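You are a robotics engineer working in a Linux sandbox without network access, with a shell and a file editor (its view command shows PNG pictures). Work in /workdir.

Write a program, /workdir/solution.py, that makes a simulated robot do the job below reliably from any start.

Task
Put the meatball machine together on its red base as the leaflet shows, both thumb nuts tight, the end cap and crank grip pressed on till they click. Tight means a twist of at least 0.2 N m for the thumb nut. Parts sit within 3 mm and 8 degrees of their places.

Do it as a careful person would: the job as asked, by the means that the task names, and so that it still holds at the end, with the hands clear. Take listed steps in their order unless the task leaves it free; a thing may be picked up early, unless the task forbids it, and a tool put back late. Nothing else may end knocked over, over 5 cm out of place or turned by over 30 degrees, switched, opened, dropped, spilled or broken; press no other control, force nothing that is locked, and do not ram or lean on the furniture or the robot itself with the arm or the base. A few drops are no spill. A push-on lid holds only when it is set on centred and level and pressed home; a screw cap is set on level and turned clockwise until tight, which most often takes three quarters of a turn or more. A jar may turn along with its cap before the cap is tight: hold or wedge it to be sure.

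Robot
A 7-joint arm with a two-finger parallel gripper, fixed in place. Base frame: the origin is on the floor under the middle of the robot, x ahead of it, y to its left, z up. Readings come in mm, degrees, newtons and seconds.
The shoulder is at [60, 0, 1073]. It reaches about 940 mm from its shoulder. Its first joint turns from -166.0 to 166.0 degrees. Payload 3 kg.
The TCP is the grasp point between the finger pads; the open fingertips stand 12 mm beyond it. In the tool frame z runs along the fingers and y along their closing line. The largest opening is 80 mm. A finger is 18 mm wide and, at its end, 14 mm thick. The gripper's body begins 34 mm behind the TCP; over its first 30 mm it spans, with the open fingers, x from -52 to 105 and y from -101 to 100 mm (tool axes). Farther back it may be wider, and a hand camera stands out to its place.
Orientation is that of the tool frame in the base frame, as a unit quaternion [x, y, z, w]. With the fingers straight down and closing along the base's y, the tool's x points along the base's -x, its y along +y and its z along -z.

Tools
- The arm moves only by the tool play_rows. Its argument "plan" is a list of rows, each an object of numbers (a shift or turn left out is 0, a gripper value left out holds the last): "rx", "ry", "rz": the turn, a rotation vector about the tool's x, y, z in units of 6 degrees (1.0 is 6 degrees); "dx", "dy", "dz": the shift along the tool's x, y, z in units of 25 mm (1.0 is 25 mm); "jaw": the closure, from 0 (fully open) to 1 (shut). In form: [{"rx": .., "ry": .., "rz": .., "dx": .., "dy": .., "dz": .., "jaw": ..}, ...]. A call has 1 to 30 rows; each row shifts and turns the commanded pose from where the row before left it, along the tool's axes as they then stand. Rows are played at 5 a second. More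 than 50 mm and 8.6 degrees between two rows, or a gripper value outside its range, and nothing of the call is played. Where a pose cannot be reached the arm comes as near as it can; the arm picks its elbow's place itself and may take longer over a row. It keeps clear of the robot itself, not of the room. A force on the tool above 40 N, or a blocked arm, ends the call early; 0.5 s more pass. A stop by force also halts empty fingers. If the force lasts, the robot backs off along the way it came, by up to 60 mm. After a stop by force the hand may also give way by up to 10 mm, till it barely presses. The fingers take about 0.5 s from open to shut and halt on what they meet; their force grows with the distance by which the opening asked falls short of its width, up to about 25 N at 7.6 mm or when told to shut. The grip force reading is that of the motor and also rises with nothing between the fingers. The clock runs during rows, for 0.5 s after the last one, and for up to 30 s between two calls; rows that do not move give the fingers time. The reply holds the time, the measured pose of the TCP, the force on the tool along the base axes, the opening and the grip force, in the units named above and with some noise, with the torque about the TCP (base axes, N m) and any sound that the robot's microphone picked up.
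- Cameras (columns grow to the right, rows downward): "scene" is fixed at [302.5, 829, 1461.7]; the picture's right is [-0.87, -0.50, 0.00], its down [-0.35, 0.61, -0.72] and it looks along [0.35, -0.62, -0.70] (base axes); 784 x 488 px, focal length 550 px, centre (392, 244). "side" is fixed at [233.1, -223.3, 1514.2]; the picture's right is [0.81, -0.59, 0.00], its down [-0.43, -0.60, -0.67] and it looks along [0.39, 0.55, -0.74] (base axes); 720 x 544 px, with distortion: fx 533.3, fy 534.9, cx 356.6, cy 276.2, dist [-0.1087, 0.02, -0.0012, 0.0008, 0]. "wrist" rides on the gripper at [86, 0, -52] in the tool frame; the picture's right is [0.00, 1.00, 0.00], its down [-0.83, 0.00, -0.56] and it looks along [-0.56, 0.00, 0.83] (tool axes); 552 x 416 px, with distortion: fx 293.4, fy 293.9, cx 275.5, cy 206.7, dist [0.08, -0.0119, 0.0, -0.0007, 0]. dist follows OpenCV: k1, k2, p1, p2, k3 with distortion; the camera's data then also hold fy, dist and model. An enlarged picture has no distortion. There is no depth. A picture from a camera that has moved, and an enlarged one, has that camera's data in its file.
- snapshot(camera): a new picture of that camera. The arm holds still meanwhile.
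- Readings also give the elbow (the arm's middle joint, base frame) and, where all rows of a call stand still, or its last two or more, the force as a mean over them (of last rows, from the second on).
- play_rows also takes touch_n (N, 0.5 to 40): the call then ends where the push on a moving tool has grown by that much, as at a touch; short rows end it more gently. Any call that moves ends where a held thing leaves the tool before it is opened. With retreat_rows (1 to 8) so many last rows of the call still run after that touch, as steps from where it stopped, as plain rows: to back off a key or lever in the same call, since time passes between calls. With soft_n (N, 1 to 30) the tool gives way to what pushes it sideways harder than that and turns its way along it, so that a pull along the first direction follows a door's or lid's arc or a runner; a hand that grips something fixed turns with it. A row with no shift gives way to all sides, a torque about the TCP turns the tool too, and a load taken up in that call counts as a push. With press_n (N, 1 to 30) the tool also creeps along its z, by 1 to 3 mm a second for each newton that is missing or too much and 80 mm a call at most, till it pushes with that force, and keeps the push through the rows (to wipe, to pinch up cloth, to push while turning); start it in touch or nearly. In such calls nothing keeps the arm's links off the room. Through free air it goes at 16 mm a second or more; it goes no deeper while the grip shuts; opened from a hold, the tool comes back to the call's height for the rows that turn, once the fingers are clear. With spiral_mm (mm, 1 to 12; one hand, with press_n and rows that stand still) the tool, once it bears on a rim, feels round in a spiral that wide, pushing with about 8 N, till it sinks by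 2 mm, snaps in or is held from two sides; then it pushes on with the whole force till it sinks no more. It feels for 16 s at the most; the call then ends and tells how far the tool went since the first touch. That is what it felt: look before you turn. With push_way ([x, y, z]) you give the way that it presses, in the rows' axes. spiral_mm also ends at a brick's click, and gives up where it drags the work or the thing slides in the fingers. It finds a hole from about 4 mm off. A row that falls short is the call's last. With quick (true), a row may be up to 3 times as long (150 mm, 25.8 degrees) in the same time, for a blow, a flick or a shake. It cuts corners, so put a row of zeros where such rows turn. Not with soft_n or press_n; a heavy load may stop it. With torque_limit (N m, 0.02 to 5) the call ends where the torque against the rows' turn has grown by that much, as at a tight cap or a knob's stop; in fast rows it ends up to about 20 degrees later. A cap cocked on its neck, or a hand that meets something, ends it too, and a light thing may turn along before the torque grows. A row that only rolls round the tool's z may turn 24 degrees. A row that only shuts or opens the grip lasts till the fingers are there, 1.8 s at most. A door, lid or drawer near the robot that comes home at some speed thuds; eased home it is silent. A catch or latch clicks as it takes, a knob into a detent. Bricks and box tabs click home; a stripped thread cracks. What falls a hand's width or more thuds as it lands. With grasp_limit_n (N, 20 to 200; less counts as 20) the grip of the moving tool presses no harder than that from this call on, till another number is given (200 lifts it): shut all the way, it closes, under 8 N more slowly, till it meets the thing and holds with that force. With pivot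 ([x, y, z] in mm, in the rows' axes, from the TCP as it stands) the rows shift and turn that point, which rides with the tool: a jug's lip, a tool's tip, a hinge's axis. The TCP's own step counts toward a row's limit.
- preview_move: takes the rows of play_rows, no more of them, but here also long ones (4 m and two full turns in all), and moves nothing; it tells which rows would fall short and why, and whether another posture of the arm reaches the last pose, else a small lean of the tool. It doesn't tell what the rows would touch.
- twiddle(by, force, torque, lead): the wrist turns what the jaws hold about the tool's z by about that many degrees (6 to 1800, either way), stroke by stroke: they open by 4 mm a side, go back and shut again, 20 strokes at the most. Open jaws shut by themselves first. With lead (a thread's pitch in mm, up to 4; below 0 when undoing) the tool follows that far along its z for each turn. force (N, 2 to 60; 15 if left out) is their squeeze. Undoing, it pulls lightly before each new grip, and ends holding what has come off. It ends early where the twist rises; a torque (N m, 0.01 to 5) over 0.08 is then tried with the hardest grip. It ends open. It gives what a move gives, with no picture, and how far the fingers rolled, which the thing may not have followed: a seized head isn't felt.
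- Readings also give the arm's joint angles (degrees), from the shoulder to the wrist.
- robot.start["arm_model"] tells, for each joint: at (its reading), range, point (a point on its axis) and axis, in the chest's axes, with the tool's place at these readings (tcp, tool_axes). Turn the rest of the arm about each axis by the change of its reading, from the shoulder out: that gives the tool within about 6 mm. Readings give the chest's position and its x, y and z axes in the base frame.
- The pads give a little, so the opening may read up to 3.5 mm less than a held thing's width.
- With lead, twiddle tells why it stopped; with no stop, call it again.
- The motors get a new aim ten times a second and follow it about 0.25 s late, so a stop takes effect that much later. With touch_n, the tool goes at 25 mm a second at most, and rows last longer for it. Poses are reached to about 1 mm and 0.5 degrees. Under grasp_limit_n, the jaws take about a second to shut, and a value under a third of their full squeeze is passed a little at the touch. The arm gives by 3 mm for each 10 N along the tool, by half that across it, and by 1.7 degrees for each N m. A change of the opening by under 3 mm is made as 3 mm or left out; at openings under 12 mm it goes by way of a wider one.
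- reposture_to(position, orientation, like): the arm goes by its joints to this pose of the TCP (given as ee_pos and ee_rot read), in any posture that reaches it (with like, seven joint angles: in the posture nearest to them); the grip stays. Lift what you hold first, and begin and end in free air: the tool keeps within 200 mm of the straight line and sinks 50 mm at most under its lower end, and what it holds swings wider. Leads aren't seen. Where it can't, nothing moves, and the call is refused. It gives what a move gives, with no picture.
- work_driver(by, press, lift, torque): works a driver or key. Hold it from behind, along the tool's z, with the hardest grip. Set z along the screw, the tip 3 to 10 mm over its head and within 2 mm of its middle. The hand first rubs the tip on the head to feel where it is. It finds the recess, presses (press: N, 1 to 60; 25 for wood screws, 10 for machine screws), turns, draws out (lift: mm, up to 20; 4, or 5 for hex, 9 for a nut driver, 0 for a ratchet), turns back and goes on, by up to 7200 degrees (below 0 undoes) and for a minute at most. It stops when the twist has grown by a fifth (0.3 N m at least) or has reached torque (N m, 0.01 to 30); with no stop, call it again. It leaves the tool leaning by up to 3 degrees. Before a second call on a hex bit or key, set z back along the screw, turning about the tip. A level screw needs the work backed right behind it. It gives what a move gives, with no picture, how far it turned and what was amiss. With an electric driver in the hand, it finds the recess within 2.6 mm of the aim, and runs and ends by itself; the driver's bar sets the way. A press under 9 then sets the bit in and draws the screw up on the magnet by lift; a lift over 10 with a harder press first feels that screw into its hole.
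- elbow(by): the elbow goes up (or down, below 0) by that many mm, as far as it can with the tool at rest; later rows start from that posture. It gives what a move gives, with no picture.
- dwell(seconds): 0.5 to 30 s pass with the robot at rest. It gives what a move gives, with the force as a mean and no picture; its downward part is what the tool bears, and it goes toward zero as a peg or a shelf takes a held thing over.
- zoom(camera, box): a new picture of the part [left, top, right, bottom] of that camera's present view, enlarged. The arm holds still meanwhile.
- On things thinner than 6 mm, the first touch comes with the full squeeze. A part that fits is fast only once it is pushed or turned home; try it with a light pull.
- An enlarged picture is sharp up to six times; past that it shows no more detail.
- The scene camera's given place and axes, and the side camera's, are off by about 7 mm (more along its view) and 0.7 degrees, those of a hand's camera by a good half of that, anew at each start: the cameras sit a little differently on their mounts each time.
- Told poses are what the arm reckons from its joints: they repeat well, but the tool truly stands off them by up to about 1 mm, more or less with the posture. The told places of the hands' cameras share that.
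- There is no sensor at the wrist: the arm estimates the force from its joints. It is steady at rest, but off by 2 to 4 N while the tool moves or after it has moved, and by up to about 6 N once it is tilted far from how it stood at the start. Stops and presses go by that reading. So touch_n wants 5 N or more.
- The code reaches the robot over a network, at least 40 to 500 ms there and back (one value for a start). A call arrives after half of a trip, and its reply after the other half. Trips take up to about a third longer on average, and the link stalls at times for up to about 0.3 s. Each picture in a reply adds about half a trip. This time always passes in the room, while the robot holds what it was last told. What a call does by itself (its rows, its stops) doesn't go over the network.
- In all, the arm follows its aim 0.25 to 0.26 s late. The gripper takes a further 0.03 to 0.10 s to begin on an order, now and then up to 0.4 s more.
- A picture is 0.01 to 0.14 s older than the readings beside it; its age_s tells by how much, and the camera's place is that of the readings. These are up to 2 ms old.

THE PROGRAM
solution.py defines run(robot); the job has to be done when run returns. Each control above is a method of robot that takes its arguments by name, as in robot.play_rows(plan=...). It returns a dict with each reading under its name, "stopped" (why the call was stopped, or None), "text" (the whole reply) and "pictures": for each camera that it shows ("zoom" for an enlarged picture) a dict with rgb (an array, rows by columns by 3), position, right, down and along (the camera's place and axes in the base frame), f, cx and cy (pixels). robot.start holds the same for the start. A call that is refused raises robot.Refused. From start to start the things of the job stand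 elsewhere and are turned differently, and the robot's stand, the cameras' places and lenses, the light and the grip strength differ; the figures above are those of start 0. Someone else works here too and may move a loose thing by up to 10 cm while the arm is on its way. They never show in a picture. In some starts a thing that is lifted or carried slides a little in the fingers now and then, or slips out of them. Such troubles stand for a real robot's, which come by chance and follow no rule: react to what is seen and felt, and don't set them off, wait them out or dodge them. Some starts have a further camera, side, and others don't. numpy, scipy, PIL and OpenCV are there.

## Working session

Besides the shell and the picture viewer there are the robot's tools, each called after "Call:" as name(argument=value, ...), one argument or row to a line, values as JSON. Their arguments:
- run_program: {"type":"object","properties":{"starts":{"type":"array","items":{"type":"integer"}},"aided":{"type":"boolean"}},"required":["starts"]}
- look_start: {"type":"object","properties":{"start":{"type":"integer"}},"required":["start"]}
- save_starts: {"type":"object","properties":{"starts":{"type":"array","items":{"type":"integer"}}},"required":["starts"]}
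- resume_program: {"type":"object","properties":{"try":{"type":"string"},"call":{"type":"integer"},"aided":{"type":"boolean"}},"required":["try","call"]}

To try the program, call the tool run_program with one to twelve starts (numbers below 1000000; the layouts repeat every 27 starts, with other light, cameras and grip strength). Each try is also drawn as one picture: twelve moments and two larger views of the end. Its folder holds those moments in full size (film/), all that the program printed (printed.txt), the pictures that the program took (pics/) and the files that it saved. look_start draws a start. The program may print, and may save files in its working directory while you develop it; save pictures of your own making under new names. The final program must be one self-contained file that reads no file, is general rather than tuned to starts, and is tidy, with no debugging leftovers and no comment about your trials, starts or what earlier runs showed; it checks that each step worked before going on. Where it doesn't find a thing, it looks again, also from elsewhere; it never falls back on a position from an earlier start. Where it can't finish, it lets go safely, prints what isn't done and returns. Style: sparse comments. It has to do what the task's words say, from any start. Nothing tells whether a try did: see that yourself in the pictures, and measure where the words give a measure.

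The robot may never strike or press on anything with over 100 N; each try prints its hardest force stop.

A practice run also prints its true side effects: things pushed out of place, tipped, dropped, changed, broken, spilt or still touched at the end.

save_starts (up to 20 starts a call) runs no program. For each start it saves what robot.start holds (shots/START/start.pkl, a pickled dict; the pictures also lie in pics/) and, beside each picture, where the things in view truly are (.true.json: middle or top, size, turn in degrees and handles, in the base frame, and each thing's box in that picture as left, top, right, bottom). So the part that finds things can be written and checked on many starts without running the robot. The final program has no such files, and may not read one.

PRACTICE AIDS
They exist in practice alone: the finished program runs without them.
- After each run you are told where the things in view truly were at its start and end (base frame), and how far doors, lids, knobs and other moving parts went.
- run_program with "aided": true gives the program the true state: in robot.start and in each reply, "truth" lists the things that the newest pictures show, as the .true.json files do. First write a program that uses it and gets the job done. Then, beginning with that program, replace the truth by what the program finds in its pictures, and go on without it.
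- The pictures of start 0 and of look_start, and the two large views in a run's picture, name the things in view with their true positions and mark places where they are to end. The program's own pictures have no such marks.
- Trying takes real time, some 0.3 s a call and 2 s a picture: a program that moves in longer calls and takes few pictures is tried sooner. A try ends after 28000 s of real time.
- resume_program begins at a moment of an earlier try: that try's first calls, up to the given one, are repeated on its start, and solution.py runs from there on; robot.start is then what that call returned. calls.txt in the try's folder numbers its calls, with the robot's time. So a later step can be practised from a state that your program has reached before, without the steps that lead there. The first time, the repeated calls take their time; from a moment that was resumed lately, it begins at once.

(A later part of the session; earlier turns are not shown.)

```bash
cd /workdir/dev; cat p8_job.py
```

```text
# ---------------------------------------------------------------- looking around

SEEN = 0.35  # the least quality with which a part counts as seen
SEATED = (1.5, 1.5, 3, 0.7, 0.7, 0.7)  # the spread of a part's pose in its seat


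def box_points(shape, pose, margin=0):
    return apply(pose, lattice(*zip(shape.lo - margin, shape.hi + margin)))


class Scout:
    WIDE = (((-250, -270, 430), (-270, -50, 0)), ((-300, 20, 450), (-250, -30, 0)), ((0, 20, 470), (0, -30, 0)),
            ((300, 20, 450), (250, -30, 0)), ((250, -270, 430), (270, -50, 0)), ((0, -290, 430), (0, -40, 0)))
    CLOSE = ((-190, -100, 270), (0, -290, 220), (190, -100, 270), (0, -60, 350))
    AREA = lattice(range(-460, 461, 20), range(-280, 241, 20), [0])
    ROUNDS = np.r_[lattice((-260, 0, 260), (-150, 80), [0]), lattice((-500, 500), [-50], [0])]

    def __init__(self, arm):
        self.arm = arm

    @property
    def world(self):
        return self.arm.world

    def pictures(self, stations, points):
        """Pictures of some points from stations, each an eye and a target; all are in the board's frame."""
        board, views = self.world.board, []
        for eye, target in stations:
            way = board[:3, :3] @ np.subtract(eye, target)
            distance = np.linalg.norm(way)
            inward = unit((self.arm.kinematics.shoulder - apply(board, eye)) * (1, 1, 0))
            for lean in (0, 0.15, 0.3, 0.5):
                q = self.arm.vantage(apply(board, target), [unit(way) + lean * inward], (distance, 0.88 * distance))
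                if q is not None:
                    with contextlib.suppress(Trouble):
                        self.arm.travel(q)
                        views.append(self.arm.picture(apply(board, points), 2))
                    break
        if len(views) < 2:
            raise Trouble("the arm couldn't look around")
        return views

    def first_sight(self, pictures):
        """A rough pose of the base; if the first pictures don't show it, the arm pans from high up."""
        arm, views = self.arm, [View(p, Mount()) for p in pictures.values()]
        high = arm.raised(arm.q, 130)
        pans = [] if high is None else [high + (pan, 0, 0, 0, 0, 0, 0) for pan in (-60, -30, 30, 0)]
        while (base := find_base(views)) is None:
            if not pans:
                raise Trouble("the red base wasn't found")
            arm.repose(pans.pop())
            for camera in ('wrist', 'scene'):
                views.append(View(arm.call('snapshot', camera=camera)['pictures'][camera], Mount()))
        return base

    def set_up(self, pictures):
        """Finds the base, the camera's true seat, the things that stand around and the parts."""
        def landmarks(base):
            return [(BASE, base)] + [(SHAPES[kind], base @ shift(HOMES[kind])) for kind in PLATES]

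        world = self.arm.world = World(self.first_sight(pictures))
        wide = self.pictures(self.WIDE, self.AREA)
        base = find_base(wide)
        base = world.base if base is None else base
        world.base = world.board = fit(landmarks(base), wide, (0.3, 0.3, 2, 6, 6, 1), play=2, fine=1) @ base
        world.leaflet, world.cloth = leaflet_points(world.board, wide), cloth_points(world.board, wide)
        points = np.r_[lattice((-100, 100), (-200, 65), (0, 20)), lattice((-70, 70), [0], [195])]
        close = self.pictures([(eye, (0, -70, 20)) for eye in self.CLOSE], points)
        world.base = world.board = calibrate(landmarks(world.base), wide + close, self.arm.mount)[0]
        if support([(BASE, world.base)], close)[0] < 0.3:
            raise Trouble("the red base wasn't recognised from near by")
        world.leaflet, world.cloth = leaflet_points(world.board, wide), cloth_points(world.board, wide)
        seek(world, STEPS, wide, cells_over(world.board, (-450, -270), (450, 210)))
        world.doubts += [apply(world.board, HOMES[name]) for name in world.missing() if name in HOMES]
        self.search(STEPS)

    def sight_machine(self, views):
        """Takes up the machine's place from pictures. Returns False if they show that it isn't about there."""
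        world = self.world
        still = [name for name in world.fitted if name not in SWINGING]
        machine, others = [(BASE, world.base)] + world.placed(still), world.things(still)[2:]

        def fitted(spread):
            move = fit(machine, views, spread, others, play=0.2)
            return *support([(shape, move @ pose) for shape, pose in machine], views, others), move

        share, length, move = fitted((0.01, 0.01, 0.3, 1.5, 1.5, 0.5))
        if length < 300:
            return True
        if share < 0.45 and (wider := fitted((0.01, 0.01, 4, 10, 10, 0.5)))[0] > share + 0.08:
            share, _, move = wider
        if share > 0.28:
            world.move_machine(move)
        return share > 0.28

    def sight_crank(self, views):
        """Takes up how the crank stands, as it may sag or swing round. Returns False if it isn't to be seen."""
        world, shape, seat = self.world, SHAPES['crank'], self.world.seat('crank')
        if 'crank' not in world.fitted:
            return True
        grip = 'crank grip'
        riders = [grip] if grip in world.poses and gap(world.poses[grip], world.seat(grip))[0] < 10 else []
        others = world.things(('crank', *riders))

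        def fitted(yaw, sag, spread):
            swung = seat @ turn(EZ, yaw) @ inv(seat)
            blockers = others + [(rider, swung @ pose) for rider, pose in world.placed(riders)]
            start = swung @ seat @ shift(sag / 4, 0, sag / 8) @ turn(EY, sag)
            pose = fit([(shape, start)], views, spread, blockers, start, play=0.1) @ start
            return quality('crank', pose, views, blockers), pose

        if support([(shape, seat)], views, others + world.placed(riders))[1] < 120:
            return True
        sags, unsure = ((3,), 0.4) if 'end cap' in world.fitted else ((1, 4.5), 1.5)
        best = max((fitted(0, sag, (2, unsure, 4, 1.2, 0.9, 0.4)) for sag in sags), key=lambda f: f[0])
        if best[0] < 0.42:
            other = max((fitted(yaw, 1, (2, 3, 4, 0.8, 0.8, 1)) for yaw in range(0, 360, 8)), key=lambda f: f[0])
            best = other if other[0] > best[0] + 0.08 else best
        if best[0] < 0.27:
            return False
        swung = seat @ turn(EZ, heading(inv(seat) @ best[1])) @ inv(seat)
        world.poses.update({'crank': best[1], **{name: swung @ world.poses[name] for name in riders}})
        return True

    def confirm_machine(self, views):
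        if not (self.sight_machine(views) and self.sight_crank(views)):
            self.world.doubts.append(self.world.base[:3, 3])
            raise Trouble("the machine isn't as it was left")

    def find_machine(self):
        views = self.pictures(self.WIDE, self.AREA)
        base = find_base(views)
        if base is not None:
            off = inv(self.world.base) @ base
            off = shift(*off[:2, 3], 0) @ turn(EZ, wrap(heading(off), 180))
            self.world.move_machine(self.world.base @ off @ inv(self.world.base))
        if not self.sight_machine(views):
            raise Trouble("the machine wasn't found again")

    def review_machine(self, views):
        """Checks the machine, and that the part which went on last is still in its place."""
        world = self.world
        if not self.sight_machine(views):
            self.find_machine()
        self.sight_crank(views)
        for name in world.fitted[-1:]:
            kind, pose, others = kind_of(name), world.poses[name], world.things((name,))
            if in_view(kind, pose, views, others) and polish(kind, pose, views, others, SEATED)[0] < 0.25:
                world.fitted.remove(name)

    def look_near(self, point):
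        """Checks the things around a point, and looks there for the parts that are missing."""
        world = self.world
        x, y, _ = apply(inv(world.board), point)
        stations = [((x + dx, y + dy, 380), (x, y, 0)) for dx, dy in ((-160, -40), (0, -190), (160, -40), (0, 30))]
        views = self.pictures(stations, lattice((x - 160, x + 160), (y - 160, y + 160), [0]))
        cells = cells_over(world.board, (x - 150, y - 150), (x + 150, y + 150))
        if np.linalg.norm((point - world.base[:3, 3])[:2]) < 220:
            self.review_machine(views)
            ledges = {round(STEPS[name].seat[2] + shape_of(name).hi[2]) for name in world.fitted}
            for z in {17, *ledges}:
                cells += cells_over(world.base, (-90, -60), (90, 60), (z - 8, z - 4, z))
        for name in world.loose():
            kind, others = kind_of(name), world.things((name,))
            if in_view(kind, world.poses[name], views, others):
                worth, world.poses[name] = polish(kind, world.poses[name], views, others, (4, 4, 4, 1.5, 1.5, 1))
                if worth < SEEN:
                    del world.poses[name]
        if world.missing():
            seek(world, world.missing(), views, cells)

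    def search(self, names):
        """Looks at the places that are in doubt, then all over the table till these parts are found."""
        while self.world.doubts:
            self.look_near(self.world.doubts.pop())
        rounds = apply(self.world.board, self.ROUNDS)
        for point in sorted(rounds, key=lambda p: np.linalg.norm(p - self.arm.pose[:3, 3])):
            if set(names) & set(self.world.missing()):
                with contextlib.suppress(Trouble):
                    self.look_near(point)

    def resting(self, name, views, spread):
        """Fits a part where it lies. Returns whether the last picture shows it."""
        kind, others, last = kind_of(name), self.world.things((name,)), self.world.poses[name]
        best = polish(kind, last, views, others, spread)
        if len(views) == 1:
            best = best_twin(kind, best, views, others, 0.04)
        pose = self.world.poses[name] = levelled(kind, best, views, others)[1]
        if quality(kind, pose, views[-1:], others) < SEEN:
            self.world.lose(name, last[:3, 3])
        return name in self.world.poses

    def look_at_crank(self):
        self.confirm_machine([self.arm.picture(box_points(SHAPES['crank'], self.world.seat('crank'), 45))])

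    def inspect(self, name):
        """Measures where a part on the machine is. Returns how far it stands above its seat."""
        world, kind, left = self.world, kind_of(name), self.world.poses[name]
        views = [self.arm.picture(box_points(SHAPES[kind], world.seat(name), 35))]
        self.confirm_machine(views)
        seat, others = world.seat(name), world.things((name,))
        level = frame(swing(left[:3, 2], EZ)[:3, :3] @ left[:3, :3], seat[:3, 3])
        tried = [polish(kind, shift(z * EZ) @ level, views, others, SEATED) for z in {0, STEPS[name].proud}]
        worth, pose = polish(kind, left, views, others, (5, 5, 5, 3, 3, 3))
        worth, pose = max(tried + [(worth - 0.07, pose)], key=lambda t: t[0])
        if worth > 0.3:
            world.poses[name] = pose
        elif name not in world.fitted:
            world.lose(name, seat[:3, 3])
            raise Trouble(f"the {kind} isn't seen in its place")
        return world.poses[name][2, 3] - seat[2, 3]


# ---------------------------------------------------------------- the job

class Job:
    ATTEMPTS = 14
    ROLL = (-195, 105)  # the stretch of the last joint that a stroke on a nut may use

    def __init__(self, robot):
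        self.pictures = robot.start['pictures']
        self.arm = Arm(robot)
        self.scout = Scout(self.arm)
        self.shut_in = {}
        self.attempts = collections.Counter()
        self.dragged_for = None  # the part for whose sake the machine has been drawn aside
        self.askew = set()  # parts that look set on, but have to be set on anew

    @property
    def world(self):
        return self.arm.world

    @property
    def planner(self):
        return Planner(self.world, self.arm.kinematics)

    def take(self, plan):
        """Takes a part up. Returns False if a close look shows it elsewhere than the plan has it."""
        arm, world, name = self.arm, self.world, plan.name
        planned = world.poses[name]
        hold = inv(planned) @ plan.pick.tool
        arm.jaws(plan.pick.opening)
        arm.travel(plan.pick.posture, -plan.pick.tool[:3, 2])
        views = []
        for back, spread in ((APPROACH, (5, 5, 5, 3, 3, 2)), (28, (3, 3, 3, 1, 1, 1))):
            arm.creep(world.poses[name] @ hold @ shift(0, 0, -back), clear=True)
            views.append(arm.picture(box_points(shape_of(name), world.poses[name], 8)))
            if not (self.scout.resting(name, views, spread) and alike(world.poses[name] @ hold, plan.pick.tool, 5, 10)):
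                arm.back_out()
                return False
        tool = world.poses[name] @ hold
        arm.creep(tool @ shift(0, 0, -24), clear=True)
        arm.settle(tool @ shift(0, 0, -24))
        try:
            self.grasp(plan, tool)
        except Trouble:
            world.mishaps.append(tool)
            world.doubts += [planned[:3, 3]] * (name in world.poses)
            raise
        self.check_hold(10)
        return True

    def grasp(self, plan, tool):
        arm, name = self.arm, plan.name
        if arm.creep(tool, speed=15) and gap(arm.pose, tool)[0] > 2:
            raise Trouble(f'the fingers met something at the {kind_of(name)}')
        arm.jaws(0)
        if not max(EMPTY, plan.grip.width - (6 if plan.grip.cost < 5 else 30)) < arm.width < plan.grip.width + 3:
            raise Trouble(f"the fingers didn't get the {kind_of(name)}")
        pose, start = self.world.poses.pop(name), arm.pose
        arm.held = name, inv(tool) @ pose
        if arm.creep(shift(plan.lift) @ start, touch=15):
            arm.creep(start, speed=15)
            arm.held, self.world.poses[name] = None, pose
            raise Trouble(f"the {kind_of(name)} doesn't come free")
        arm.exit = arm.pose[:3, 3], EZ

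    def check_hold(self, margin, also=()):
        """Measures how the part sits in the fingers, as it may have slid or swung. Returns the picture."""
        (name, hold), tool = self.arm.held, self.arm.pose
        kind, others = kind_of(name), self.world.things()
        view = self.arm.picture(np.array([*box_points(SHAPES[kind], tool @ hold, margin), *also]))
        axes = tool @ shift(0, 0, 3)

        def fitted(axis, degrees, spread):
            start = axes @ turn(axis, degrees) @ inv(axes) @ tool @ hold
            pose = fit([(SHAPES[kind], start)], [view], spread, others, axes, play=0.1) @ start
            return quality(kind, pose, [view], others), pose

        swings = [(EY, degrees, (3, 8, 3, 5, 1, 5)) for degrees in (0, 12, -12, 25, -25, 45, -45, 70, -70)]
        twists = [(axis, degrees, (8, 8, 8, 4, 4, 4)) for degrees in (9, -9, 20, -20) for axis in (EZ, EX)]
        best = fitted(EY, 0, (1, 3, 1, 1, 0.4, 1))
        for axis, degrees, spread in swings + twists * (kind == 'feed spindle'):
< truncated lines 294-363 >
...ly(pose, point - STEPS[mate].seat)
            gates.append(frame((world.base @ inv(before) @ goal)[:3, :3], point))
        return gates

    def line_up(self, name, goal):
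        """Hovers with the held part just over its mate, till pictures show it to be in line."""
        arm, shape = self.arm, shape_of(name)
        views = [self.check_hold(6, box_points(shape, goal, 30))]
        for _ in range(4):
            gates = self.gates(name, goal, views[-2:])
            goal, hover = gates[0], shift(7 * EZ) @ gates[0] @ inv(arm.held[1])
            distance, twist = gap(arm.pose, hover)
            if distance < 1.4 and twist < 1 and len(views) > 1:
                break
            if twist > 15:
                raise Trouble(f'the {kind_of(name)} has swung in the fingers')
            if distance > 12:
                arm.creep(frame(hover[:3, :3], (*hover[:2, 3], max(arm.pose[2, 3], hover[2, 3]))), clear=True)
            arm.creep(hover, clear=True)
            arm.settle(hover)
            views.append(self.check_hold(6, box_points(shape, shift(-25 * EZ) @ gates[0], 15)))
        return gates

    def lower(self, name, gates):
        """Lowers the held part through its gates. Returns the pose in which it should come to rest."""
        arm, step = self.arm, STEPS[name]
        heights = list(step.gates.values())
        seat = shift((step.seat[2] + step.proud - heights[-1]) * EZ) @ gates[-1]
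        path = [(shift(-4 * EZ) @ gates[0], 10)]
        if len(gates) > 1:
            path += [(shift((heights[1] - heights[0] + 3) * EZ) @ gates[0], 15), (shift(EZ) @ gates[1], 8)]
        if path[-1][0][2, 3] > seat[2, 3] + 12:
            path.append((shift(6 * EZ) @ seat, 20))
        path = [(pose, speed) for pose, speed in path if pose[2, 3] > seat[2, 3]] + [(shift(-2.5 * EZ) @ seat, 10)]
        for pose, speed in path:
            if arm.creep(pose @ inv(arm.held[1]), speed=speed):
                break
        return seat

    def ease_in(self, name):
        """Presses the held part down lightly, and twists it about its axis."""
        arm = self.arm
        down = (-arm.pose[2, :3]).tolist()
        if kind_of(name) == 'thumb nut':
            arm.roll(min(0, self.ROLL[1] - 200 - arm.q[6]))
            arm.roll(192, press_n=6)
        else:
            twist = 0 if kind_of(name) in PLATES else 6
            goals = [about(arm.carried[:3, 3], turn(EZ, k * twist)) @ arm.aim for k in (0, 1, -1, 1, -1, 0)]
            arm.line(*goals, degrees=3, press_n=8, push_way=down)

    def put_in(self, goal):
        arm, name = self.arm, self.arm.held[0]
        goal, opening = self.bring(goal, True)
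        arm.heard = ''
        self.askew.discard(name)
        for farther in (0, 0, 2, -2):  # pictures are least sure along the line of sight
            gates = self.line_up(name, goal)
            nudge = shift(farther * unit((arm.pose @ arm.camera)[:3, 2] * (1, 1, 0)))
            arm.creep(nudge @ arm.aim, clear=True)
            seat = self.lower(name, [nudge @ gate for gate in gates])
            if arm.carried[2, 3] > seat[2, 3] + 1.2:
                self.ease_in(name)
            if arm.carried[2, 3] < max(seat[2, 3], self.world.seat(name)[2, 3] + STEPS[name].proud) + 2:
                self.let_go(opening)
                self.scout.inspect(name)
                if self.world.is_set_on(name) and not STEPS[name].proud:
                    self.world.fitted.append(name)
                return
            goal = frame(arm.carried[:3, :3] if kind_of(name) in ROUND else goal[:3, :3], goal[:3, 3])
            goal = about(goal[:3, 3], swing(goal[:3, 2], EZ)) @ goal
            arm.creep(shift((gates[0][2, 3] + 12 - arm.carried[2, 3]) * EZ) @ arm.pose, touch=15, clear=True)
        self.world.doubts.append(self.world.base[:3, 3])
        raise Trouble(f"the {kind_of(name)} didn't go in")

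    def come_over(self, name, height, width, opening):
        """Brings the empty hand over a part on the machine. Returns the tool's pose at a height on the part's axis."""
        arm, world = self.arm, self.world
        level = frame(world.base[:3, :3], world.poses[name][:3, 3])
        site = Site(world, arm.kinematics, name, level, 40 * EZ, False)
        stand = site.stand(Grip(0, shift(0, 0, height) @ DOWN, width), likenesses(kind_of(name)))
        if not stand:
            raise Trouble(f"the hand can't get over the {kind_of(name)}")
        arm.jaws(opening)
        arm.travel(stand.posture)
        self.scout.inspect(name)
        return frame(stand.tool[:3, :3], apply(world.poses[name], (0, 0, height)))

    def square_up(self):
        """Turns the spindle till it stands as in the leaflet, with the flats of its square along the base."""
        arm, world, name = self.arm, self.world, 'feed spindle'
        tool = self.come_over(name, 116, 10, 24)
        for _ in range(4):
            arm.creep(shift(22 * EZ) @ tool, clear=True)
            views, others = [arm.picture(box_points(SQUARE, world.poses[name], 6))], world.things((name,))
            starts = [world.poses[name] @ turn(EZ, yaw) for yaw in range(-45, 45, 10)]
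            tried = [fit([(SQUARE, pose)], views, (0.3, 0.3, 5, 1, 1, 0.5), others, play=0.1, fine=0.15) @ pose
                     for pose in starts]
            world.poses[name] = max(tried, key=lambda pose: support([(SQUARE, pose)], views, others, 0.3)[0])
            off = heading(inv(world.base) @ world.poses[name])
            if abs(off) < 2:
                break
            roll = np.mean(self.ROLL) - off / 2 - arm.q[6]
            arm.roll(roll + wrap(heading(inv(arm.aim) @ world.poses[name]) - roll, 90))
            tool = frame(arm.aim[:3, :3], apply(world.poses[name], (0, 0, 116)))
            arm.settle(shift(22 * EZ) @ tool)
            arm.creep(tool, speed=15, clear=True)
            arm.jaws(0)
            arm.roll(off, 8)
            arm.jaws(24)
            tool = tool @ turn(EZ, off)
            world.poses[name] = world.poses[name] @ turn(EZ, -off)
        arm.back_out()

    def tighten(self, name):
        """Screws a nut down in strokes, till several in a row end early at the torque asked for."""
        arm, (back, front) = self.arm, self.ROLL
        tool = self.come_over(name, 15.5, 25, 34)
        arm.settle(shift(40 * EZ) @ tool)
        arm.creep(tool, speed=15, clear=True)
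        left, stops = self.world.poses[name][2, 3] - self.world.seat(name)[2, 3], 0
        for _ in range(18):
            arm.roll(back - arm.q[6])
            arm.jaws(0)
            if not 21 < arm.width < 28:
                raise Trouble("the fingers didn't get the thumb nut")
            start = arm.q[6]
            stopped = arm.roll(front - start, torque_limit=0.25)
            stops = stops + (1 if arm.q[6] - start < 45 else 0.5) if stopped else 0
            if stops >= 3:
                arm.roll(min(35, front - arm.q[6]), 5)
                break
            sunk = min(left, (arm.q[6] - start) / 360)
            left -= sunk
            arm.jaws(34)
            arm.line(shift(-sunk * EZ) @ arm.aim)
        arm.jaws(34)
        arm.back_out()

    def press_home(self, name):
        """Presses a part on with the shut fingertips, harder and harder till it clicks."""
        arm = self.arm
        tool = self.come_over(name, shape_of(name).hi[2] + 15, 0, 0)
        arm.creep(tool, clear=True)
        arm.creep(shift(-8 * EZ) @ tool, speed=10)
        for force in (12, 20, 30):
            if not arm.clicked:
                arm.play([{'dz': 0.0}] * 10, press_n=force)
        if not arm.clicked:
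            arm.line(shift(-20 * EZ) @ arm.aim, step=2)
        arm.line(shift(10 * EZ) @ arm.aim, step=5)
        arm.back_out()
        if not arm.clicked:
            self.askew.add(name)
            self.scout.inspect(name)
            raise Trouble(f"the {name} didn't click")

    def swing_crank(self):
        """Takes the crank's pin between the open fingers, and leads it round toward the right post."""
        arm, world = self.arm, self.world
        covered = 'crank grip' in world.fitted or 'crank grip' in world.poses and world.is_set_on('crank grip')
        name, width, height = ('crank grip', 23, 36) if covered else ('crank', 8, 32)
        arc = float(np.clip(-world.crank_turn(), -40, 40))
        world.leeway += 0.5 * (abs(arc) < 8)
        fork = shift(PIN * (name == 'crank'), 0, height) @ turn(EZ, arc / 2) @ DOWN
        site = Site(world, arm.kinematics, name, world.seat(name), 40 * EZ, False)
        stand = site.reach(site.openings(world.seat(name) @ fork @ np.array([turn(EZ, 0), turn(EZ, 180)]), width))
        if not stand:
            raise Trouble("the hand can't get over the crank")
        arm.jaws(stand.opening)
        arm.travel(stand.posture)
        before = world.seat(name)
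        self.scout.look_at_crank()
        tool = world.seat(name) @ inv(before) @ stand.tool
        if gap(tool, stand.tool)[0] < 6:
            arm.creep(tool, speed=15, clear=True)
            arm.jaws(width + 5)
            turns = np.linspace(0, arc + math.copysign(2, arc), 8)
            points = [apply(about(world.base[:3, 3], turn(EZ, yaw)), tool[:3, 3]) for yaw in turns]
            arm.line(*(frame(tool[:3, :3], point) for point in points), step=3, touch_n=8)
            arm.jaws(stand.opening)
            arm.back_out()
            self.scout.look_at_crank()

    def drag_machine(self, drag):
        arm, world = self.arm, self.world
        before = world.base
        arm.jaws(drag.stand.opening)
        arm.travel(drag.stand.posture)
        self.scout.confirm_machine([arm.picture(box_points(BASE, world.base))])
        tool = world.base @ inv(before) @ drag.stand.tool
        arm.creep(shift(40 * EZ) @ tool, clear=True)
        arm.creep(tool, speed=15, clear=True)
        arm.jaws(0)
        if arm.width < 3:
            raise Trouble("the fingers didn't get the post")
        start = arm.pose[:3, 3]
        arm.line(*(shift(way) @ tool for way in (2 * EZ, 2 * EZ + drag.way, drag.way)), step=3, touch_n=20)
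        world.move_machine(shift((arm.pose[:3, 3] - start) * (1, 1, 0)))
        world.doubts.append(world.base[:3, 3])
        arm.jaws(drag.stand.opening)
        arm.back_out()

    def finish(self, name):
        """Makes a part fast that has been set on or, if it needs no fastening, makes sure of it from near by."""
        world = self.world
        if STEPS[name].proud:
            (self.tighten if kind_of(name) == 'thumb nut' else self.press_home)(name)
            if self.scout.inspect(name) > 2 and kind_of(name) == 'thumb nut':
                raise Trouble("the thumb nut isn't down on the bridge bar")
        else:
            self.come_over(name, max(world.top() - world.poses[name][2, 3], shape_of(name).hi[2]) + 20, 50, 64)
        if STEPS[name].proud or world.is_set_on(name):
            world.fitted.append(name)

    def advance(self, name):
        """Makes one move toward having a part in its place."""
        self.scout.search([name])
        if name not in self.world.poses:
            raise Trouble(f"the {kind_of(name)} wasn't found")
        if name in self.world.fitted:
            self.swing_crank()
            return
        if self.world.is_set_on(name) and name not in self.askew:
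            self.finish(name)
            return
        planner, plan = self.planner, None
        self.shut_in.pop(name, None)
        for other in set(self.shut_in) & set(self.world.poses):
            source = planner.source(other)
            plan = planner.hardship(source) < self.shut_in[other] - 2 and planner.lay_aside(source)
            if plan:
                del self.shut_in[other]
                break
        plan = plan or planner.next_move(name) or planner.brush_cloth(name)
        if not plan and (drag := planner.make_room(name)):
            self.dragged_for = name
            self.drag_machine(drag)
            return
        if not plan:
            self.attempts[name] += 2
            self.world.doubts.append(self.world.poses[name][:3, 3])
            raise Trouble(f'no way was found to take the {kind_of(name)}')
        if plan.final and name == 'crank' and self.world.height(self.world.poses[name][:3, 3]) < 100:
            self.square_up()
        if self.take(plan):
            (self.put_in if plan.final else self.lay_down)(plan.goal)

    def draw_back(self):
        """Returns a machine that was drawn far aside, once the part for which that was done is on."""
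        if self.dragged_for in self.world.fitted:
            if gap(self.world.base, self.world.board)[0] < 42:
                self.dragged_for = None
            elif drag := self.planner.drag(0):
                self.drag_machine(drag)
                self.scout.search([])

    def recover(self):
        """Gets the hand back into free air, and empty."""
        arm = self.arm
        arm.call('dwell', seconds=0.5)
        arm.aim = arm.pose
        if not arm.held and arm.reading['grasp_force'] > 3:
            arm.jaws(arm.width + 10)
        arm.back_out(25)
        if arm.held:
            with contextlib.suppress(Trouble):
                self.check_hold(15)
        if arm.held:
            self.set_aside()

    def assemble(self):
        troubled = False
        while name := self.world.due():
            self.attempts[name] += 1
            if self.attempts[name] > self.ATTEMPTS:
                raise Trouble(f"the {kind_of(name)} couldn't be fitted")
            try:
                if troubled:
                    self.recover()
                troubled = False
                self.advance(name)
                self.draw_back()
            except Exception as trouble:
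                print(f'{name}: {trouble}')
                troubled = True
            if 'pop' in self.arm.heard and 'end cap' in self.world.fitted:
                self.arm.heard = ''
                self.world.fitted.remove('end cap')
                self.world.doubts.append(self.world.base[:3, 3])

    def withdraw(self):
        """Lets go of whatever is held, and takes the hand up and away."""
        arm = self.arm
        with contextlib.suppress(Trouble):
            self.recover()
        with contextlib.suppress(Trouble):
            if arm.held:
                arm.creep(shift(-self.world.height(arm.pose[:3, 3]) * EZ) @ arm.pose)
                self.let_go(arm.width + 10)
        with contextlib.suppress(Trouble):
            q = arm.raised(arm.q, 100)
            if q is not None and self.world:
                arm.travel(q)

    def run(self):
        try:
            self.scout.set_up(self.pictures)
            self.shut_in = self.planner.shut_in()
            self.assemble()
        except Trouble as trouble:
            print(f'Stopped: {trouble}.')
        self.withdraw()
        left = [name for name in STEPS if not self.world or name not in self.world.fitted]
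        print(f"Not fitted: {', '.join(left)}." if left else 'The machine is put together.')


def run(robot):
    Job(robot).run()
```

```bash
cd /workdir/dev; sed -n 290,366p p8_job.py
```

```text
        swings = [(EY, degrees, (3, 8, 3, 5, 1, 5)) for degrees in (0, 12, -12, 25, -25, 45, -45, 70, -70)]
        twists = [(axis, degrees, (8, 8, 8, 4, 4, 4)) for degrees in (9, -9, 20, -20) for axis in (EZ, EX)]
        best = fitted(EY, 0, (1, 3, 1, 1, 0.4, 1))
        for axis, degrees, spread in swings + twists * (kind == 'feed spindle'):
            if best[0] < 0.45 or not degrees:
                other = fitted(axis, degrees, spread)
                best = other if other[0] > best[0] + 0.04 else best
        if best[0] < 0.25:
            raise Trouble(f"the {kind} isn't seen in the fingers")
        self.arm.held = name, inv(tool) @ best[1]
        view.blockers.append((SHAPES[kind], best[1]))
        return view

    def stand_for(self, goal, final):
        """Where the hand has to be to set the part down as it is held, and the way up from there."""
        name, hold = self.arm.held
        turns = likenesses(kind_of(name))
        site, grip = self.planner.target(name, goal, final), Grip(0, inv(hold), self.arm.width + 1.5)
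        site.least = -1.5 if final else 0
        return site.stand(grip, turns[:1]) or site.stand(grip, turns)

    def bring(self, goal, final):
        """Carries the held part to above a goal. Returns how it will sit there, and the opening that lets it go."""
        for _ in range(2):
            if stand := self.stand_for(goal, final):
                with contextlib.suppress(Refusal):
                    self.arm.travel(stand.posture)
                    return stand.tool @ self.arm.held[1], stand.opening
        raise Trouble(f"the {kind_of(self.arm.held[0])} can't be set down as it is held")

    def let_go(self, opening):
        arm = self.arm
        self.world.poses[arm.held[0]], arm.held = arm.carried, None
        arm.jaws(opening)
        arm.back_out(8)

    def lay_down(self, goal):
        arm, name = self.arm, self.arm.held[0]
        goal, opening = self.bring(goal, False)
        with contextlib.suppress(Trouble):
            self.check_hold(10)
        tool = goal @ inv(arm.held[1])
        if not alike(tool, shift(-60 * EZ) @ arm.pose, 15, 12):
            raise Trouble(f'the {kind_of(name)} has swung in the fingers')
        if not arm.creep(shift(8 * EZ) @ tool):
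            arm.creep(shift(-2 * EZ) @ tool, speed=10)
        self.let_go(opening)
        view = arm.picture(box_points(shape_of(name), self.world.poses[name], 25))
        self.scout.resting(name, [view], (5, 5, 8, 4, 4, 1))

    def set_aside(self):
        """Lays the held part down: from a little height if the fingers are in the way, at worst just as it is held."""
        name, now = self.arm.held[0], self.arm.carried
        for as_held, height in ((False, 0), (False, 5), (True, 0), (True, 8), (True, 20)):
            for pose in itertools.islice(self.planner.resting_poses(name, now, as_held=as_held), 40):
                if self.stand_for(shift(height * EZ) @ pose, False):
                    self.lay_down(shift(height * EZ) @ pose)
                    return
        raise Trouble(f'there is no place to lay the {kind_of(name)} down')

    def gates(self, name, goal, views):
        """The poses in which a part passes into each of its mates, from where the pictures show them."""
        world, gates = self.world, []
        before = world.base
        self.scout.confirm_machine(views)
        for mate, height in STEPS[name].gates.items():
            point = np.array([*STEPS[name].seat[:2], height])
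            if mate == 'base':
                point = apply(world.base, point)
            else:
                pose, others = world.poses[mate], world.things((mate,))
                move = fit([(shape_of(mate), pose)], views, (0.5, 0.5, 0.3, 0.8, 0.8, 0.2), others, pose, play=0.1)
                pose = world.poses[mate] = move @ pose
                point = apply(pose, point - STEPS[mate].seat)
            gates.append(frame((world.base @ inv(before) @ goal)[:3, :3], point))
        return gates
```

```bash
cd /workdir/dev; cat p6_world.py
```

```text
# ---------------------------------------------------------------- what is where, and what would collide

HAND = Shape([Block((-23, -103, -112), (23, 103, -34)), Block((-32, -60, -112), (32, 60, -62)),
              Block((-53, -18, -86), (-29, 18, -47)), Block((75, -15, -87), (107, 15, -50)),
              Block((20, -6, -100), (80, 6, -65)), Block((-25, -92, -155), (25, 106, -112)), rod(46, -265, -112)])
# Balls that cover the forearm: how far back from the wrist, how far aside, and the radius.
FOREARM = np.array([(0, -8, 54), (0, 35, 54), (0, 78, 56), (60, 82, 46), (120, 72, 44), (175, 30, 58), (230, 0, 62),
                    (300, 0, 65), (390, 0, 80)])


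@functools.cache
def fingers(opening, travel=0):
    """The fingers at an opening, with the room that they pass through in closing by travel."""
    def pair(x, near, far, z0, z1):
        near, far = (opening - travel) / 2 + near, opening / 2 + far
        return Block((-x, near, z0), (x, far, z1)), Block((-x, -far, z0), (x, -near, z1))
    return Shape([*pair(9, 0, 14.6, -9, 12), *pair(10, 7, 21, -17, -9), *pair(10.5, 11, 27, -34, -17)])


def corners(shape):
    if 'corners' not in shape.cache:
        shape.cache['corners'] = np.concatenate([lattice(*zip(s.lo, s.hi)) for s in shape.solids])
    return shape.cache['corners']


class World:
    def __init__(self, base):
        self.base = self.board = base
        self.poses = {}
        self.fitted = []
        self.leaflet = self.cloth = np.zeros((0, 3))
        self.doubts = []  # places that want another look
        self.mishaps = []  # poses of the tool in which a grip has failed
        self.leeway = 2  # degrees by which the crank may stand off
        self.rim = np.concatenate([p for p, _ in BOARD.solids[0].creases(3) if p[:, 2].min() == 0])

    def crank_turn(self):
        return heading(inv(self.base) @ self.poses['crank']) if 'crank' in self.fitted else 0

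    def seat(self, name):
        return self.base @ turn(EZ, self.crank_turn() * (name in SWINGING)) @ shift(STEPS[name].seat)

    def due(self):
        """The part whose turn it is; once the cap holds the crank level, that includes a crank that has swung round."""
        if 'end cap' in self.fitted and abs(self.crank_turn()) > self.leeway:
            return 'crank'
        return next((name for name in STEPS if name not in self.fitted), None)

    def is_set_on(self, name):
        """Whether a part is in its seat, or so on top of it that it can be screwed or pressed home."""
        off, middle = inv(self.seat(name)) @ self.poses[name], shape_of(name).middle
        x, y, z = apply(off, middle) - middle
        turned = abs(wrap(heading(off), 360 / len(likenesses(kind_of(name)))))
        proud = STEPS[name].proud
        aside, tilt = (7, 10) if proud else (3.5, 7.6)
        return math.hypot(x, y) < aside and -aside - 1 < z < proud + 2.2 and max(angle(off[:3, 2], EZ), turned) < tilt

    def move_machine(self, move):
        self.base = move @ self.base
        self.poses = {name: move @ pose if name in self.fitted else pose for name, pose in self.poses.items()}

    def lose(self, name, point):
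        self.poses.pop(name, None)
        self.doubts.append(point)

    def missing(self):
        return [name for name in STEPS if name not in self.poses]

    def before(self, name):
        """The world as it will be when this part's turn comes."""
        future = copy.copy(self)
        future.fitted = list(STEPS)[:list(STEPS).index(name)]
        future.poses = self.poses | {other: self.seat(other) for other in future.fitted if other not in self.fitted}
        return future

    def loose(self):
        return [name for name in self.poses if name not in self.fitted]

    def placed(self, names):
        return [(shape_of(name), self.poses[name]) for name in names]

    def top(self):
        return max(apply(pose, shape.hi)[2] for shape, pose in [(BASE, self.base)] + self.placed(self.fitted))

    def things(self, skip=()):
        fixed = [(BASE, self.base), (HOLDERS, self.board)]
        return fixed + self.placed(name for name in self.poses if name not in skip)

    def cloud(self, skip=()):
        return np.concatenate([apply(pose, shape.skin()) for shape, pose in self.things(skip)]
                              + [apply(self.board, self.rim), self.leaflet, self.cloth])

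    def height(self, points):
        """How far points are above the board or, beside it, the table."""
        p = apply(inv(self.board), points)
        return p[..., 2] + 10 * np.any((p[..., :2] < BOARD.lo[:2]) | (p[..., :2] > BOARD.hi[:2]), -1)

    def has_room_for(self, shape, pose):
        """Whether a part can be there: neither sunk into anything nor afloat."""
        skin = apply(pose, shape.skin())
        rooms = [other.nearest(apply(inv(where), skin), 10) for other, where in self.things()]
        inside = sum(np.mean(other.distance(apply(inv(where), skin)) < 0) for other, where in self.things())
        return inside < 0.2 and -6 < min(*rooms, self.height(skin).min()) < 4

    def hand_room(self, cloud, tool, opening, cap):
        local = apply(inv(tool), cloud)
        for shape in (fingers(round(opening)), HAND):
            cap = min(shape.nearest(local, cap), self.height(apply(tool, corners(shape))).min())
        return cap

    def part_room(self, cloud, shape, pose, cap):
        return min(shape.nearest(apply(inv(pose), cloud), cap), self.height(apply(pose, shape.skin())).min())

    def arm_room(self, cloud, kinematics, q):
        points, axes = kinematics.joints(kinematics.links(q))
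        back = axes[4] * np.sign(axes[4] @ (points[3] - points[5]))
        balls, radii = points[5] + FOREARM[:, :2] @ (back, axes[5]), FOREARM[:, 2]
        near = within(cloud, balls.min(0) - 110, balls.max(0) + 110)
        apart = np.linalg.norm(near[:, None] - balls, axis=2).min(0, initial=110)
        return np.min(np.minimum(apart, self.height(balls)) - radii)


def kind_of(name):
    return name.rstrip('12 ')


def shape_of(name):
    return SHAPES[kind_of(name)]


def leaflet_points(base, views):
    """Points on the card that leans behind the board, found by its red drawings; if it isn't, on where it may stand."""
    spots = np.c_[np.r_[RED_DRAWINGS, RED_DRAWINGS + (-40, 35)], np.zeros(2 * len(RED_DRAWINGS))]
    reds = [cv2.GaussianBlur((tints(v.rgb)[0] > 0.3).astype(np.float32), (0, 0), v.focal[0] / 70) for v in views]
    lean, pose = turn(EX, 60), base @ shift(0, 220, -6)
    for scale in (1, 0.1):
        places = scale * lattice(range(-300, 301, 6), range(-100, 121, 5), [0])
        found = []
        for yaw in scale * np.arange(-30, 31, 2):
            points = apply(pose, places[:, None] + apply(turn(EZ, yaw) @ lean, spots))
            seen = np.mean([cv2.remap(red, v.project(points)[0].astype(np.float32), None, cv2.INTER_LINEAR)
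                            for red, v in zip(reds, views)], 0)
            score = seen @ np.repeat((1, -1), len(RED_DRAWINGS)) / len(RED_DRAWINGS)
            found.append((score.max(), pose @ shift(places[score.argmax()]) @ turn(EZ, yaw)))
        score, pose = max(found, key=lambda f: f[0])
    pose, half = (pose, 214) if score > 0.08 else (base @ shift(0, 170, -6), 380)
    return apply(pose @ lean, lattice(np.linspace(-half, half, 100), np.r_[-4:60:4, 60:305:8], [0]))


def cloth_points(base, views):
    """Points on any heap of red cloth beside the board."""
    cell, heights = 8, np.arange(-5, 160, 10)
    grid = np.stack(np.meshgrid(np.arange(-720, 720, cell), np.arange(-260, 400, cell), heights, indexing='ij'), -1)
    votes, against = np.zeros((2, *grid.shape[:3]))
    for view in views:
        red = (tints(view.rgb)[0] > 0.45).astype(np.uint8)
        red = np.maximum(2 * view.masked(), cv2.morphologyEx(red, cv2.MORPH_CLOSE, np.ones((15, 15), np.uint8)))
        uv, depth = view.project(apply(base, grid))
        seen = view.inside(uv) & (depth > 50)
        value = red[tuple(np.where(seen, uv[..., k], 0).astype(int) for k in (1, 0))]
        votes += seen & (value == 1)
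        against += seen & (value == 0)
    solid = (votes > 0) & (against == 0)
    foot = solid[..., 0] & np.any(np.abs(grid[:, :, 0, :2] - BOARD.middle[:2]) > (BOARD.hi - BOARD.middle)[:2] - 20, -1)
    foot = cv2.morphologyEx(foot.astype(np.uint8), cv2.MORPH_OPEN, np.ones((5, 5), np.uint8))
    inward = cell * cv2.distanceTransform(foot, cv2.DIST_L2, 3)[..., None]
    solid &= (heights < 15 + 1.3 * inward) & (inward > 0)
    inner = solid & np.roll(solid, -1, 2)
    for axis, step in itertools.product((0, 1), (1, -1)):
        inner &= np.roll(solid, step, axis)
    return apply(base, grid[solid & ~inner])
```

```bash
cd /workdir/dev; cat p6b_plan.py
```

```text
# ---------------------------------------------------------------- choosing a grip

Grip = collections.namedtuple('Grip', 'cost pose width')
Stand = collections.namedtuple('Stand', 'cost tool opening posture')
Plan = collections.namedtuple('Plan', 'cost name grip pick lift goal final')
Drag = collections.namedtuple('Drag', 'stand way')
APPROACH = 85


@functools.cache
def grips(kind):
    """Poses of the tool in a part's frame that hold it, the soundest first."""
    shape, found = SHAPES[kind], []
    for width, (x0, x1), (z0, z1), cost, at, tilts in STRIPS[kind]:
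        strip = lattice(np.arange(x0, x1 + 1, 2), [0], np.arange(z0, z1 + 0.1, 0.5))
        heights = np.arange(z1 + 5.5, z0 + 1, -max(1.5, (z1 - z0) / (3 if cost else 5)))
        for tilt, x, z in itertools.product(tilts, np.linspace(x0, x1, 1 + (x1 - x0) // 15), heights):
            for spot in [(0, 0, 2)] + [(0, 0, 7), (4, 0, 7), (-4, 0, 7)] * (abs(tilt) > 20):
                pose = shift(x, 0, z) @ DOWN @ turn(EY, tilt) @ shift(-np.array(spot))
                p = apply(inv(pose), strip)
                touch = strip[(np.abs(p[:, 0]) < 8.5) & (p[:, 2] > -8) & (p[:, 2] < 12.01), 2]
                length = np.ptp(touch) if len(touch) else 0
                if length < min(4.5, z1 - z0):
                    continue
                pose = at @ pose
                skin = apply(inv(pose), shape.skin())
                if HAND.nearest(skin, 4) < 3 or fingers(math.ceil(width + 1.5)).nearest(skin, 1) < -0.4:
                    continue
                lever = np.linalg.norm(np.cross(apply(pose, spot) - BALANCE.get(kind, shape.middle), pose[:3, 1]))
                flaws = min(abs(tilt), 90) / 40 + 8 / length + lever / 40 + 0.1 * (spot[2] > 2)
                found.append(Grip(cost + flaws, pose, width))
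    return sorted(found, key=lambda grip: grip.cost)


def likenesses(kind):
    """The turns about its axis after which a part can be held, and put in its place, just the same."""
    count = {'crank': 1, 'carrier plate': 2, 'bridge bar': 2}.get(kind, 24)
    return np.array([turn(EZ, 360 * i / count) for i in range(count)])


class Site:
    """A place where a part is to be taken up or set down, with the hand's best stand there for each grip."""

    def __init__(self, world, kinematics, name, pose, lift, taking, skip=()):
        self.world, self.kinematics, self.name, self.pose, self.taking = world, kinematics, name, pose, taking
        cloud = world.cloud((name, *skip))
        self.cloud = cloud[(np.linalg.norm(cloud - pose[:3, 3], axis=1) < 330) & (world.height(cloud) > 2)]
        self.own = apply(pose, shape_of(name).skin())
        self.lift = np.outer(np.linspace(0, 1, 2 + int(np.linalg.norm(lift) / 14))[1:], lift)
        self.least = 1.2  # the room that the hand needs
        self.known = {}

    def stand(self, grip, turns):
        key = grip.pose.tobytes(), turns.tobytes()
            self.known[key] = self.reach(self.openings(self.pose @ turns @ grip.pose, grip.width))

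    def path(self, tool):
        """The shifts of the hand that must be free, the farthest last."""
        return np.r_[self.lift, np.outer((12, 25, 45, APPROACH), -tool[:3, 2])] if self.taking else self.lift

    def openings(self, tools, width):
        """The tool poses that leave room for the hand, each with its cost and the opening."""
        outline = np.r_[corners(HAND), corners(fingers(round(width)))]
        tools = tools[tools[:, 2, 2] < -0.15]
        heights = self.world.height(outline @ tools[:, :3, :3].transpose(0, 2, 1) + tools[:, None, :3, 3])
        for tool in filter(self.kinematics.may_reach, tools[heights.min(1, initial=9) > 1.2]):
            points, shifts = apply(inv(tool), self.cloud), np.r_[[(0, 0, 0)], self.path(tool)] @ tool[:3, :3]

            def swept(shape, cap, points=points, shifts=shifts):
                near = within(points, shape.lo - cap + shifts.min(0), shape.hi + cap + shifts.max(0))
                cap = shape.nearest(near, cap)
                return cap if cap < self.least else shape.nearest((near - shifts[1:, None]).reshape(-1, 3), cap)

            body = swept(HAND, 9) - 1
            for spare, loss in ((14, 0), (8, 0.5), (5, 2)) * int(body > self.least):
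                opening = min(80, max(13, round(width + spare)))
                jaws = fingers(opening, opening - round(width))
                room = min(swept(jaws, body), 2 * self.world.height(apply(tool, corners(jaws))).min() - 1)
                own = apply(inv(tool), self.own), np.outer((0, 6, 12, 20, 30), -EZ)
                if room > self.least and swept(fingers(opening), 2, *own) > self.least - 0.7:
                    loss += 3 * sum(alike(tool, other, 8, 25) for other in self.world.mishaps)
                    yield (8 - room) ** 2 / 20 + loss + (angle(tool[:3, 2], -EZ) / 55) ** 3, tool, opening
                    if room > 4:
                        break

    def reach(self, options):
        arm, best = self.kinematics, None
        for cost, tool, opening in sorted(options, key=lambda option: option[0]):
            if best and cost >= best.cost - 0.2:
                break
            for first in arm.postures(tool):
                for q in itertools.chain([first], arm.swivels(tool, first)):
                    room = self.world.arm_room(self.cloud, arm, q)
                    far = arm.solve(shift(self.path(tool)[-1]) @ tool, q) if room > 5 else None
                    if (far is not None and np.abs(far - q).max() < 50
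                            and self.world.arm_room(self.cloud, arm, (q + far) / 2) > 5):
                        total = cost + max(arm.strain(q), arm.strain(far)) + max(0, 25 - room) / 8
                        if not best or total < best.cost:
                            best = Stand(total, tool, opening, far)
                    if room > 20:
                        break
        return best


class Planner:
    def __init__(self, world, kinematics):
        self.world, self.kinematics = world, kinematics

    def way_out(self, name, skip=()):
        """The direction in which a part can be lifted clear, or None if another lies on it."""
        skin = apply(self.world.poses[name], shape_of(name).skin())

        def free(way, things):
            counts = np.array([[np.count_nonzero(shape.distance(apply(inv(pose), skin + way * d)) < 0)
                                for d in (0, 3, 6, 10, 14, 19, 25, 32, 40, 50)] for shape, pose in things] + [[0] * 10])
            return np.all(counts <= counts[:, :1] + 3)

        others = self.world.things((name, *skip))
        if free(EZ, others[2:]):
            return EZ
        ways = ((turn(EZ, azimuth) @ turn(EY, slope))[:3, 2] for slope in (20, 40) for azimuth in range(0, 360, 45))
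        return next((way for way in ways if free(way, others)), None)

    def source(self, name, skip=()):
        way, pose = self.way_out(name, skip), self.world.poses[name]
        on_machine = np.all(np.abs(apply(inv(self.world.base), pose[:3, 3])[:2]) < BASE.hi[:2])
        rise = max(50, self.world.top() + 14 - pose[2, 3]) if on_machine else 50
        return None if way is None else Site(self.world, self.kinematics, name, pose, rise * way, True, skip)

    def target(self, name, pose, final=False):
        """The site at which a part is set down; in the machine it comes down from above the tallest thing there."""
        rise = self.world.top() + 14 - pose[2, 3] if final else 60
        return Site(self.world, self.kinematics, name, pose, rise * EZ, False)

    def plan(self, source, target, final=False, square=False):
        """A grip that takes a part from one site to another; with square it keeps its turn, up to right angles."""
        kind, best = kind_of(source.name), None
        turns = likenesses(kind)
        for grip in grips(kind):
            if best and grip.cost > best.grip.cost + 0.55 * (best.cost - best.grip.cost) - 0.1:
                break
            if final and kind == 'thumb nut' and grip.pose[2, 2] > -0.999:
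                continue
            if max((site.pose @ turns @ grip.pose)[:, 2, 2].min() for site in (source, target)) > -0.15:
                continue
            for some in [turns[i::6] for i in range(6)] if square else [turns]:
                pick = source.stand(grip, some)
                place = pick and target.stand(grip, some)
                if place and (not best or grip.cost + pick.cost + place.cost < best.cost):
                    best = Plan(grip.cost + pick.cost + place.cost, source.name, grip, pick, source.lift[-1],
                                place.tool @ inv(pick.tool) @ source.pose, final)
        return best

    def hardship(self, source):
        """The cost of the easiest way to take a part up at all."""
        least = math.inf
        for grip in grips(kind_of(source.name)) if source else ():
            if grip.cost > 0.6 * least:
                break
            stand = source.stand(grip, likenesses(kind_of(source.name)))
            least = min(least, grip.cost + stand.cost) if stand else least
        return least

    def can_take(self, source):
        return self.hardship(source) < math.inf

    def shut_in(self):
        """The loose parts that will be hard to get at when their turn comes, and how hard."""
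        near = [name for name in self.world.loose() if gap(self.world.poses[name], self.world.base)[0] < 260]
        planners = {name: Planner(self.world.before(name), self.kinematics) for name in near}
        costs = {name: planner.hardship(planner.source(name)) for name, planner in planners.items()}
        return {name: cost for name, cost in costs.items() if cost > 6}

    def free_spots(self, name, avoid):
        """Places on the board with much room around them and within easy reach, the best first."""
        spots = apply(self.world.board, lattice(range(-310, 311, 20), range(-150, 81, 20), [0]))
        cloud = np.r_[self.world.cloud((name,)), apply(self.world.board, BASE.skin())][::7]
        cloud = np.r_[cloud[self.world.height(cloud) > 3], np.reshape(avoid, (-1, 3))]
        looming = 0.3 * self.world.height(cloud)
        room = np.array([np.min(np.linalg.norm((cloud - spot)[:, :2], axis=1) - looming) for spot in spots])
        reach = np.linalg.norm((spots - self.kinematics.shoulder)[:, :2], axis=1)
        cost = np.abs(reach - 560) / 150 - np.minimum(room, 80) / 25
        chosen = []
        for spot in spots[np.argsort(cost)]:
            if len(chosen) < 4 and all(np.linalg.norm(spot - other) > 70 for other in chosen):
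                chosen.append(spot)
        return chosen

    def resting_poses(self, name, now, avoid=(), as_held=False):
        """Poses in which a part can be laid aside; lying, its top points toward the robot if it may."""
        kind, shape, cloud = kind_of(name), shape_of(name), self.world.cloud((name,))
        if kind in HOMES and kind in FLAT and self.world.has_room_for(shape, self.world.board @ shift(HOMES[kind])):
            yield self.world.board @ shift(HOMES[kind])
        tilts = sorted(STANCES.get(kind, (0,)), key=lambda tilt: abs(tilt - angle(now[:3, 2], EZ)) > 70)
        spots = self.free_spots(name, avoid)
        for stance in [frame(now[:3, :3])] if as_held else [turn(EY, tilt) for tilt in tilts]:
            yaws = (0, 45, -45, 90, -90, 135, -135, 180) if stance[2, 2] < 1 or kind in FLAT else (0,)
            ranked = sorted(itertools.product(enumerate(yaws), enumerate(spots)), key=lambda p: p[0][0] + 3 * p[1][0])
            for (_, yaw), (_, spot) in ranked:
                x, y, _ = self.kinematics.shoulder - spot
                pose = turn(EZ, math.degrees(math.atan2(y, x)) + yaw) @ stance @ shift(-shape.middle)
                pose = shift(spot - apply(pose, shape.skin())[:, 2].min() * EZ) @ pose
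                if shape.nearest(apply(inv(pose), cloud), 10) > 8:
                    yield pose

    def lay_aside(self, source, onward=None, avoid=()):
        """A plan to put a part down on a free spot: if possible one from which it can be taken to the site onward."""
        name, spare = source.name, None

        def leads_on(pose):
            return not onward or self.plan(Site(self.world, self.kinematics, name, pose, 50 * EZ, True), onward)

        for pose in itertools.islice(self.resting_poses(name, source.pose, avoid), 14):
            if spare and not leads_on(pose):
                continue
            plan = self.plan(source, self.target(name, pose))
            if plan and (spare or leads_on(pose)):
                return plan
            spare = spare or plan
        return spare

    def next_move(self, name):
        """The plan that takes a part to its goal or, failing that, one that makes way for such a plan."""
        source, target = self.source(name), self.target(name, self.world.seat(name), True)
        if source:
            plan = (kind_of(name) == 'die plate' and self.plan(source, target, final=True, square=True)
                    or self.plan(source, target, final=True)
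                    or self.can_take(source) and self.lay_aside(source, target))
            if plan:
                return plan
        skin = apply(self.world.poses[name], shape_of(name).skin())
        apart = {other: shape_of(other).nearest(apply(inv(self.world.poses[other]), skin), 130)
                 for other in self.world.loose() if other != name}
        near = sorted((other for other in apart if apart[other] < 130), key=apart.get)[:4]
        for some in [(other,) for other in near] + [tuple(near)] * (len(near) > 1):
            if self.can_take(self.source(name, some)):
                for other in some:
                    source = self.source(other)
                    plan = self.can_take(source) and self.lay_aside(source, avoid=skin[::20])
                    if plan:
                        return plan
        return None

    def brush_cloth(self, name):
        """A next move in which the hand may press into the heap of cloth, as little as can be."""
        for give in (15, 30, 45) if len(self.world.cloth) else ():
            pressed = copy.copy(self.world)
            pressed.cloth = self.world.cloth - give * EZ
            if plan := Planner(pressed, self.kinematics).next_move(name):
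                return plan
        return None

    def drag(self, x):
        """How to draw the machine to a place along the board, by the top of the post that leads."""
        world = self.world
        nut = 'thumb nut 1' if x > apply(inv(world.board), world.base[:3, 3])[0] else 'thumb nut 2'
        way = apply(world.board @ shift(x, 0, 0), STEPS[nut].seat) - world.seat(nut)[:3, 3]
        for (shape, pose), share in itertools.product(world.placed(world.loose()), (0.3, 0.6, 1)):
            if BASE.nearest(apply(inv(shift(share * way) @ world.base) @ pose, shape.skin()), 6) < 6:
                return None
        site = Site(world, self.kinematics, nut, world.seat(nut), 40 * EZ, False)
        stand = site.stand(Grip(0, shift(0, 0, 15.5) @ DOWN, 25), likenesses('thumb nut'))
        if not stand or self.kinematics.solve(shift(way) @ stand.tool, stand.posture) is None:
            return None
        return Drag(stand, way)

    def make_room(self, name):
        """A drag of the machine after which a part that lies behind it can be got at."""
        for drag in filter(None, map(self.drag, (44, -44, 60, -105))):
            after = copy.copy(self.world)
            after.move_machine(shift(drag.way))
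            if Planner(after, self.kinematics).next_move(name):
                return drag
        return None
```

Call:
save_starts(
  starts=[19,46,73],
)

```text
shots/19: start.pkl, pics/000_scene.true.json, pics/000_wrist.true.json, pics/000_side.true.json
shots/46: start.pkl, pics/000_scene.true.json, pics/000_wrist.true.json, pics/000_side.true.json
shots/73: start.pkl, pics/000_scene.true.json, pics/000_wrist.true.json, pics/000_side.true.json
```

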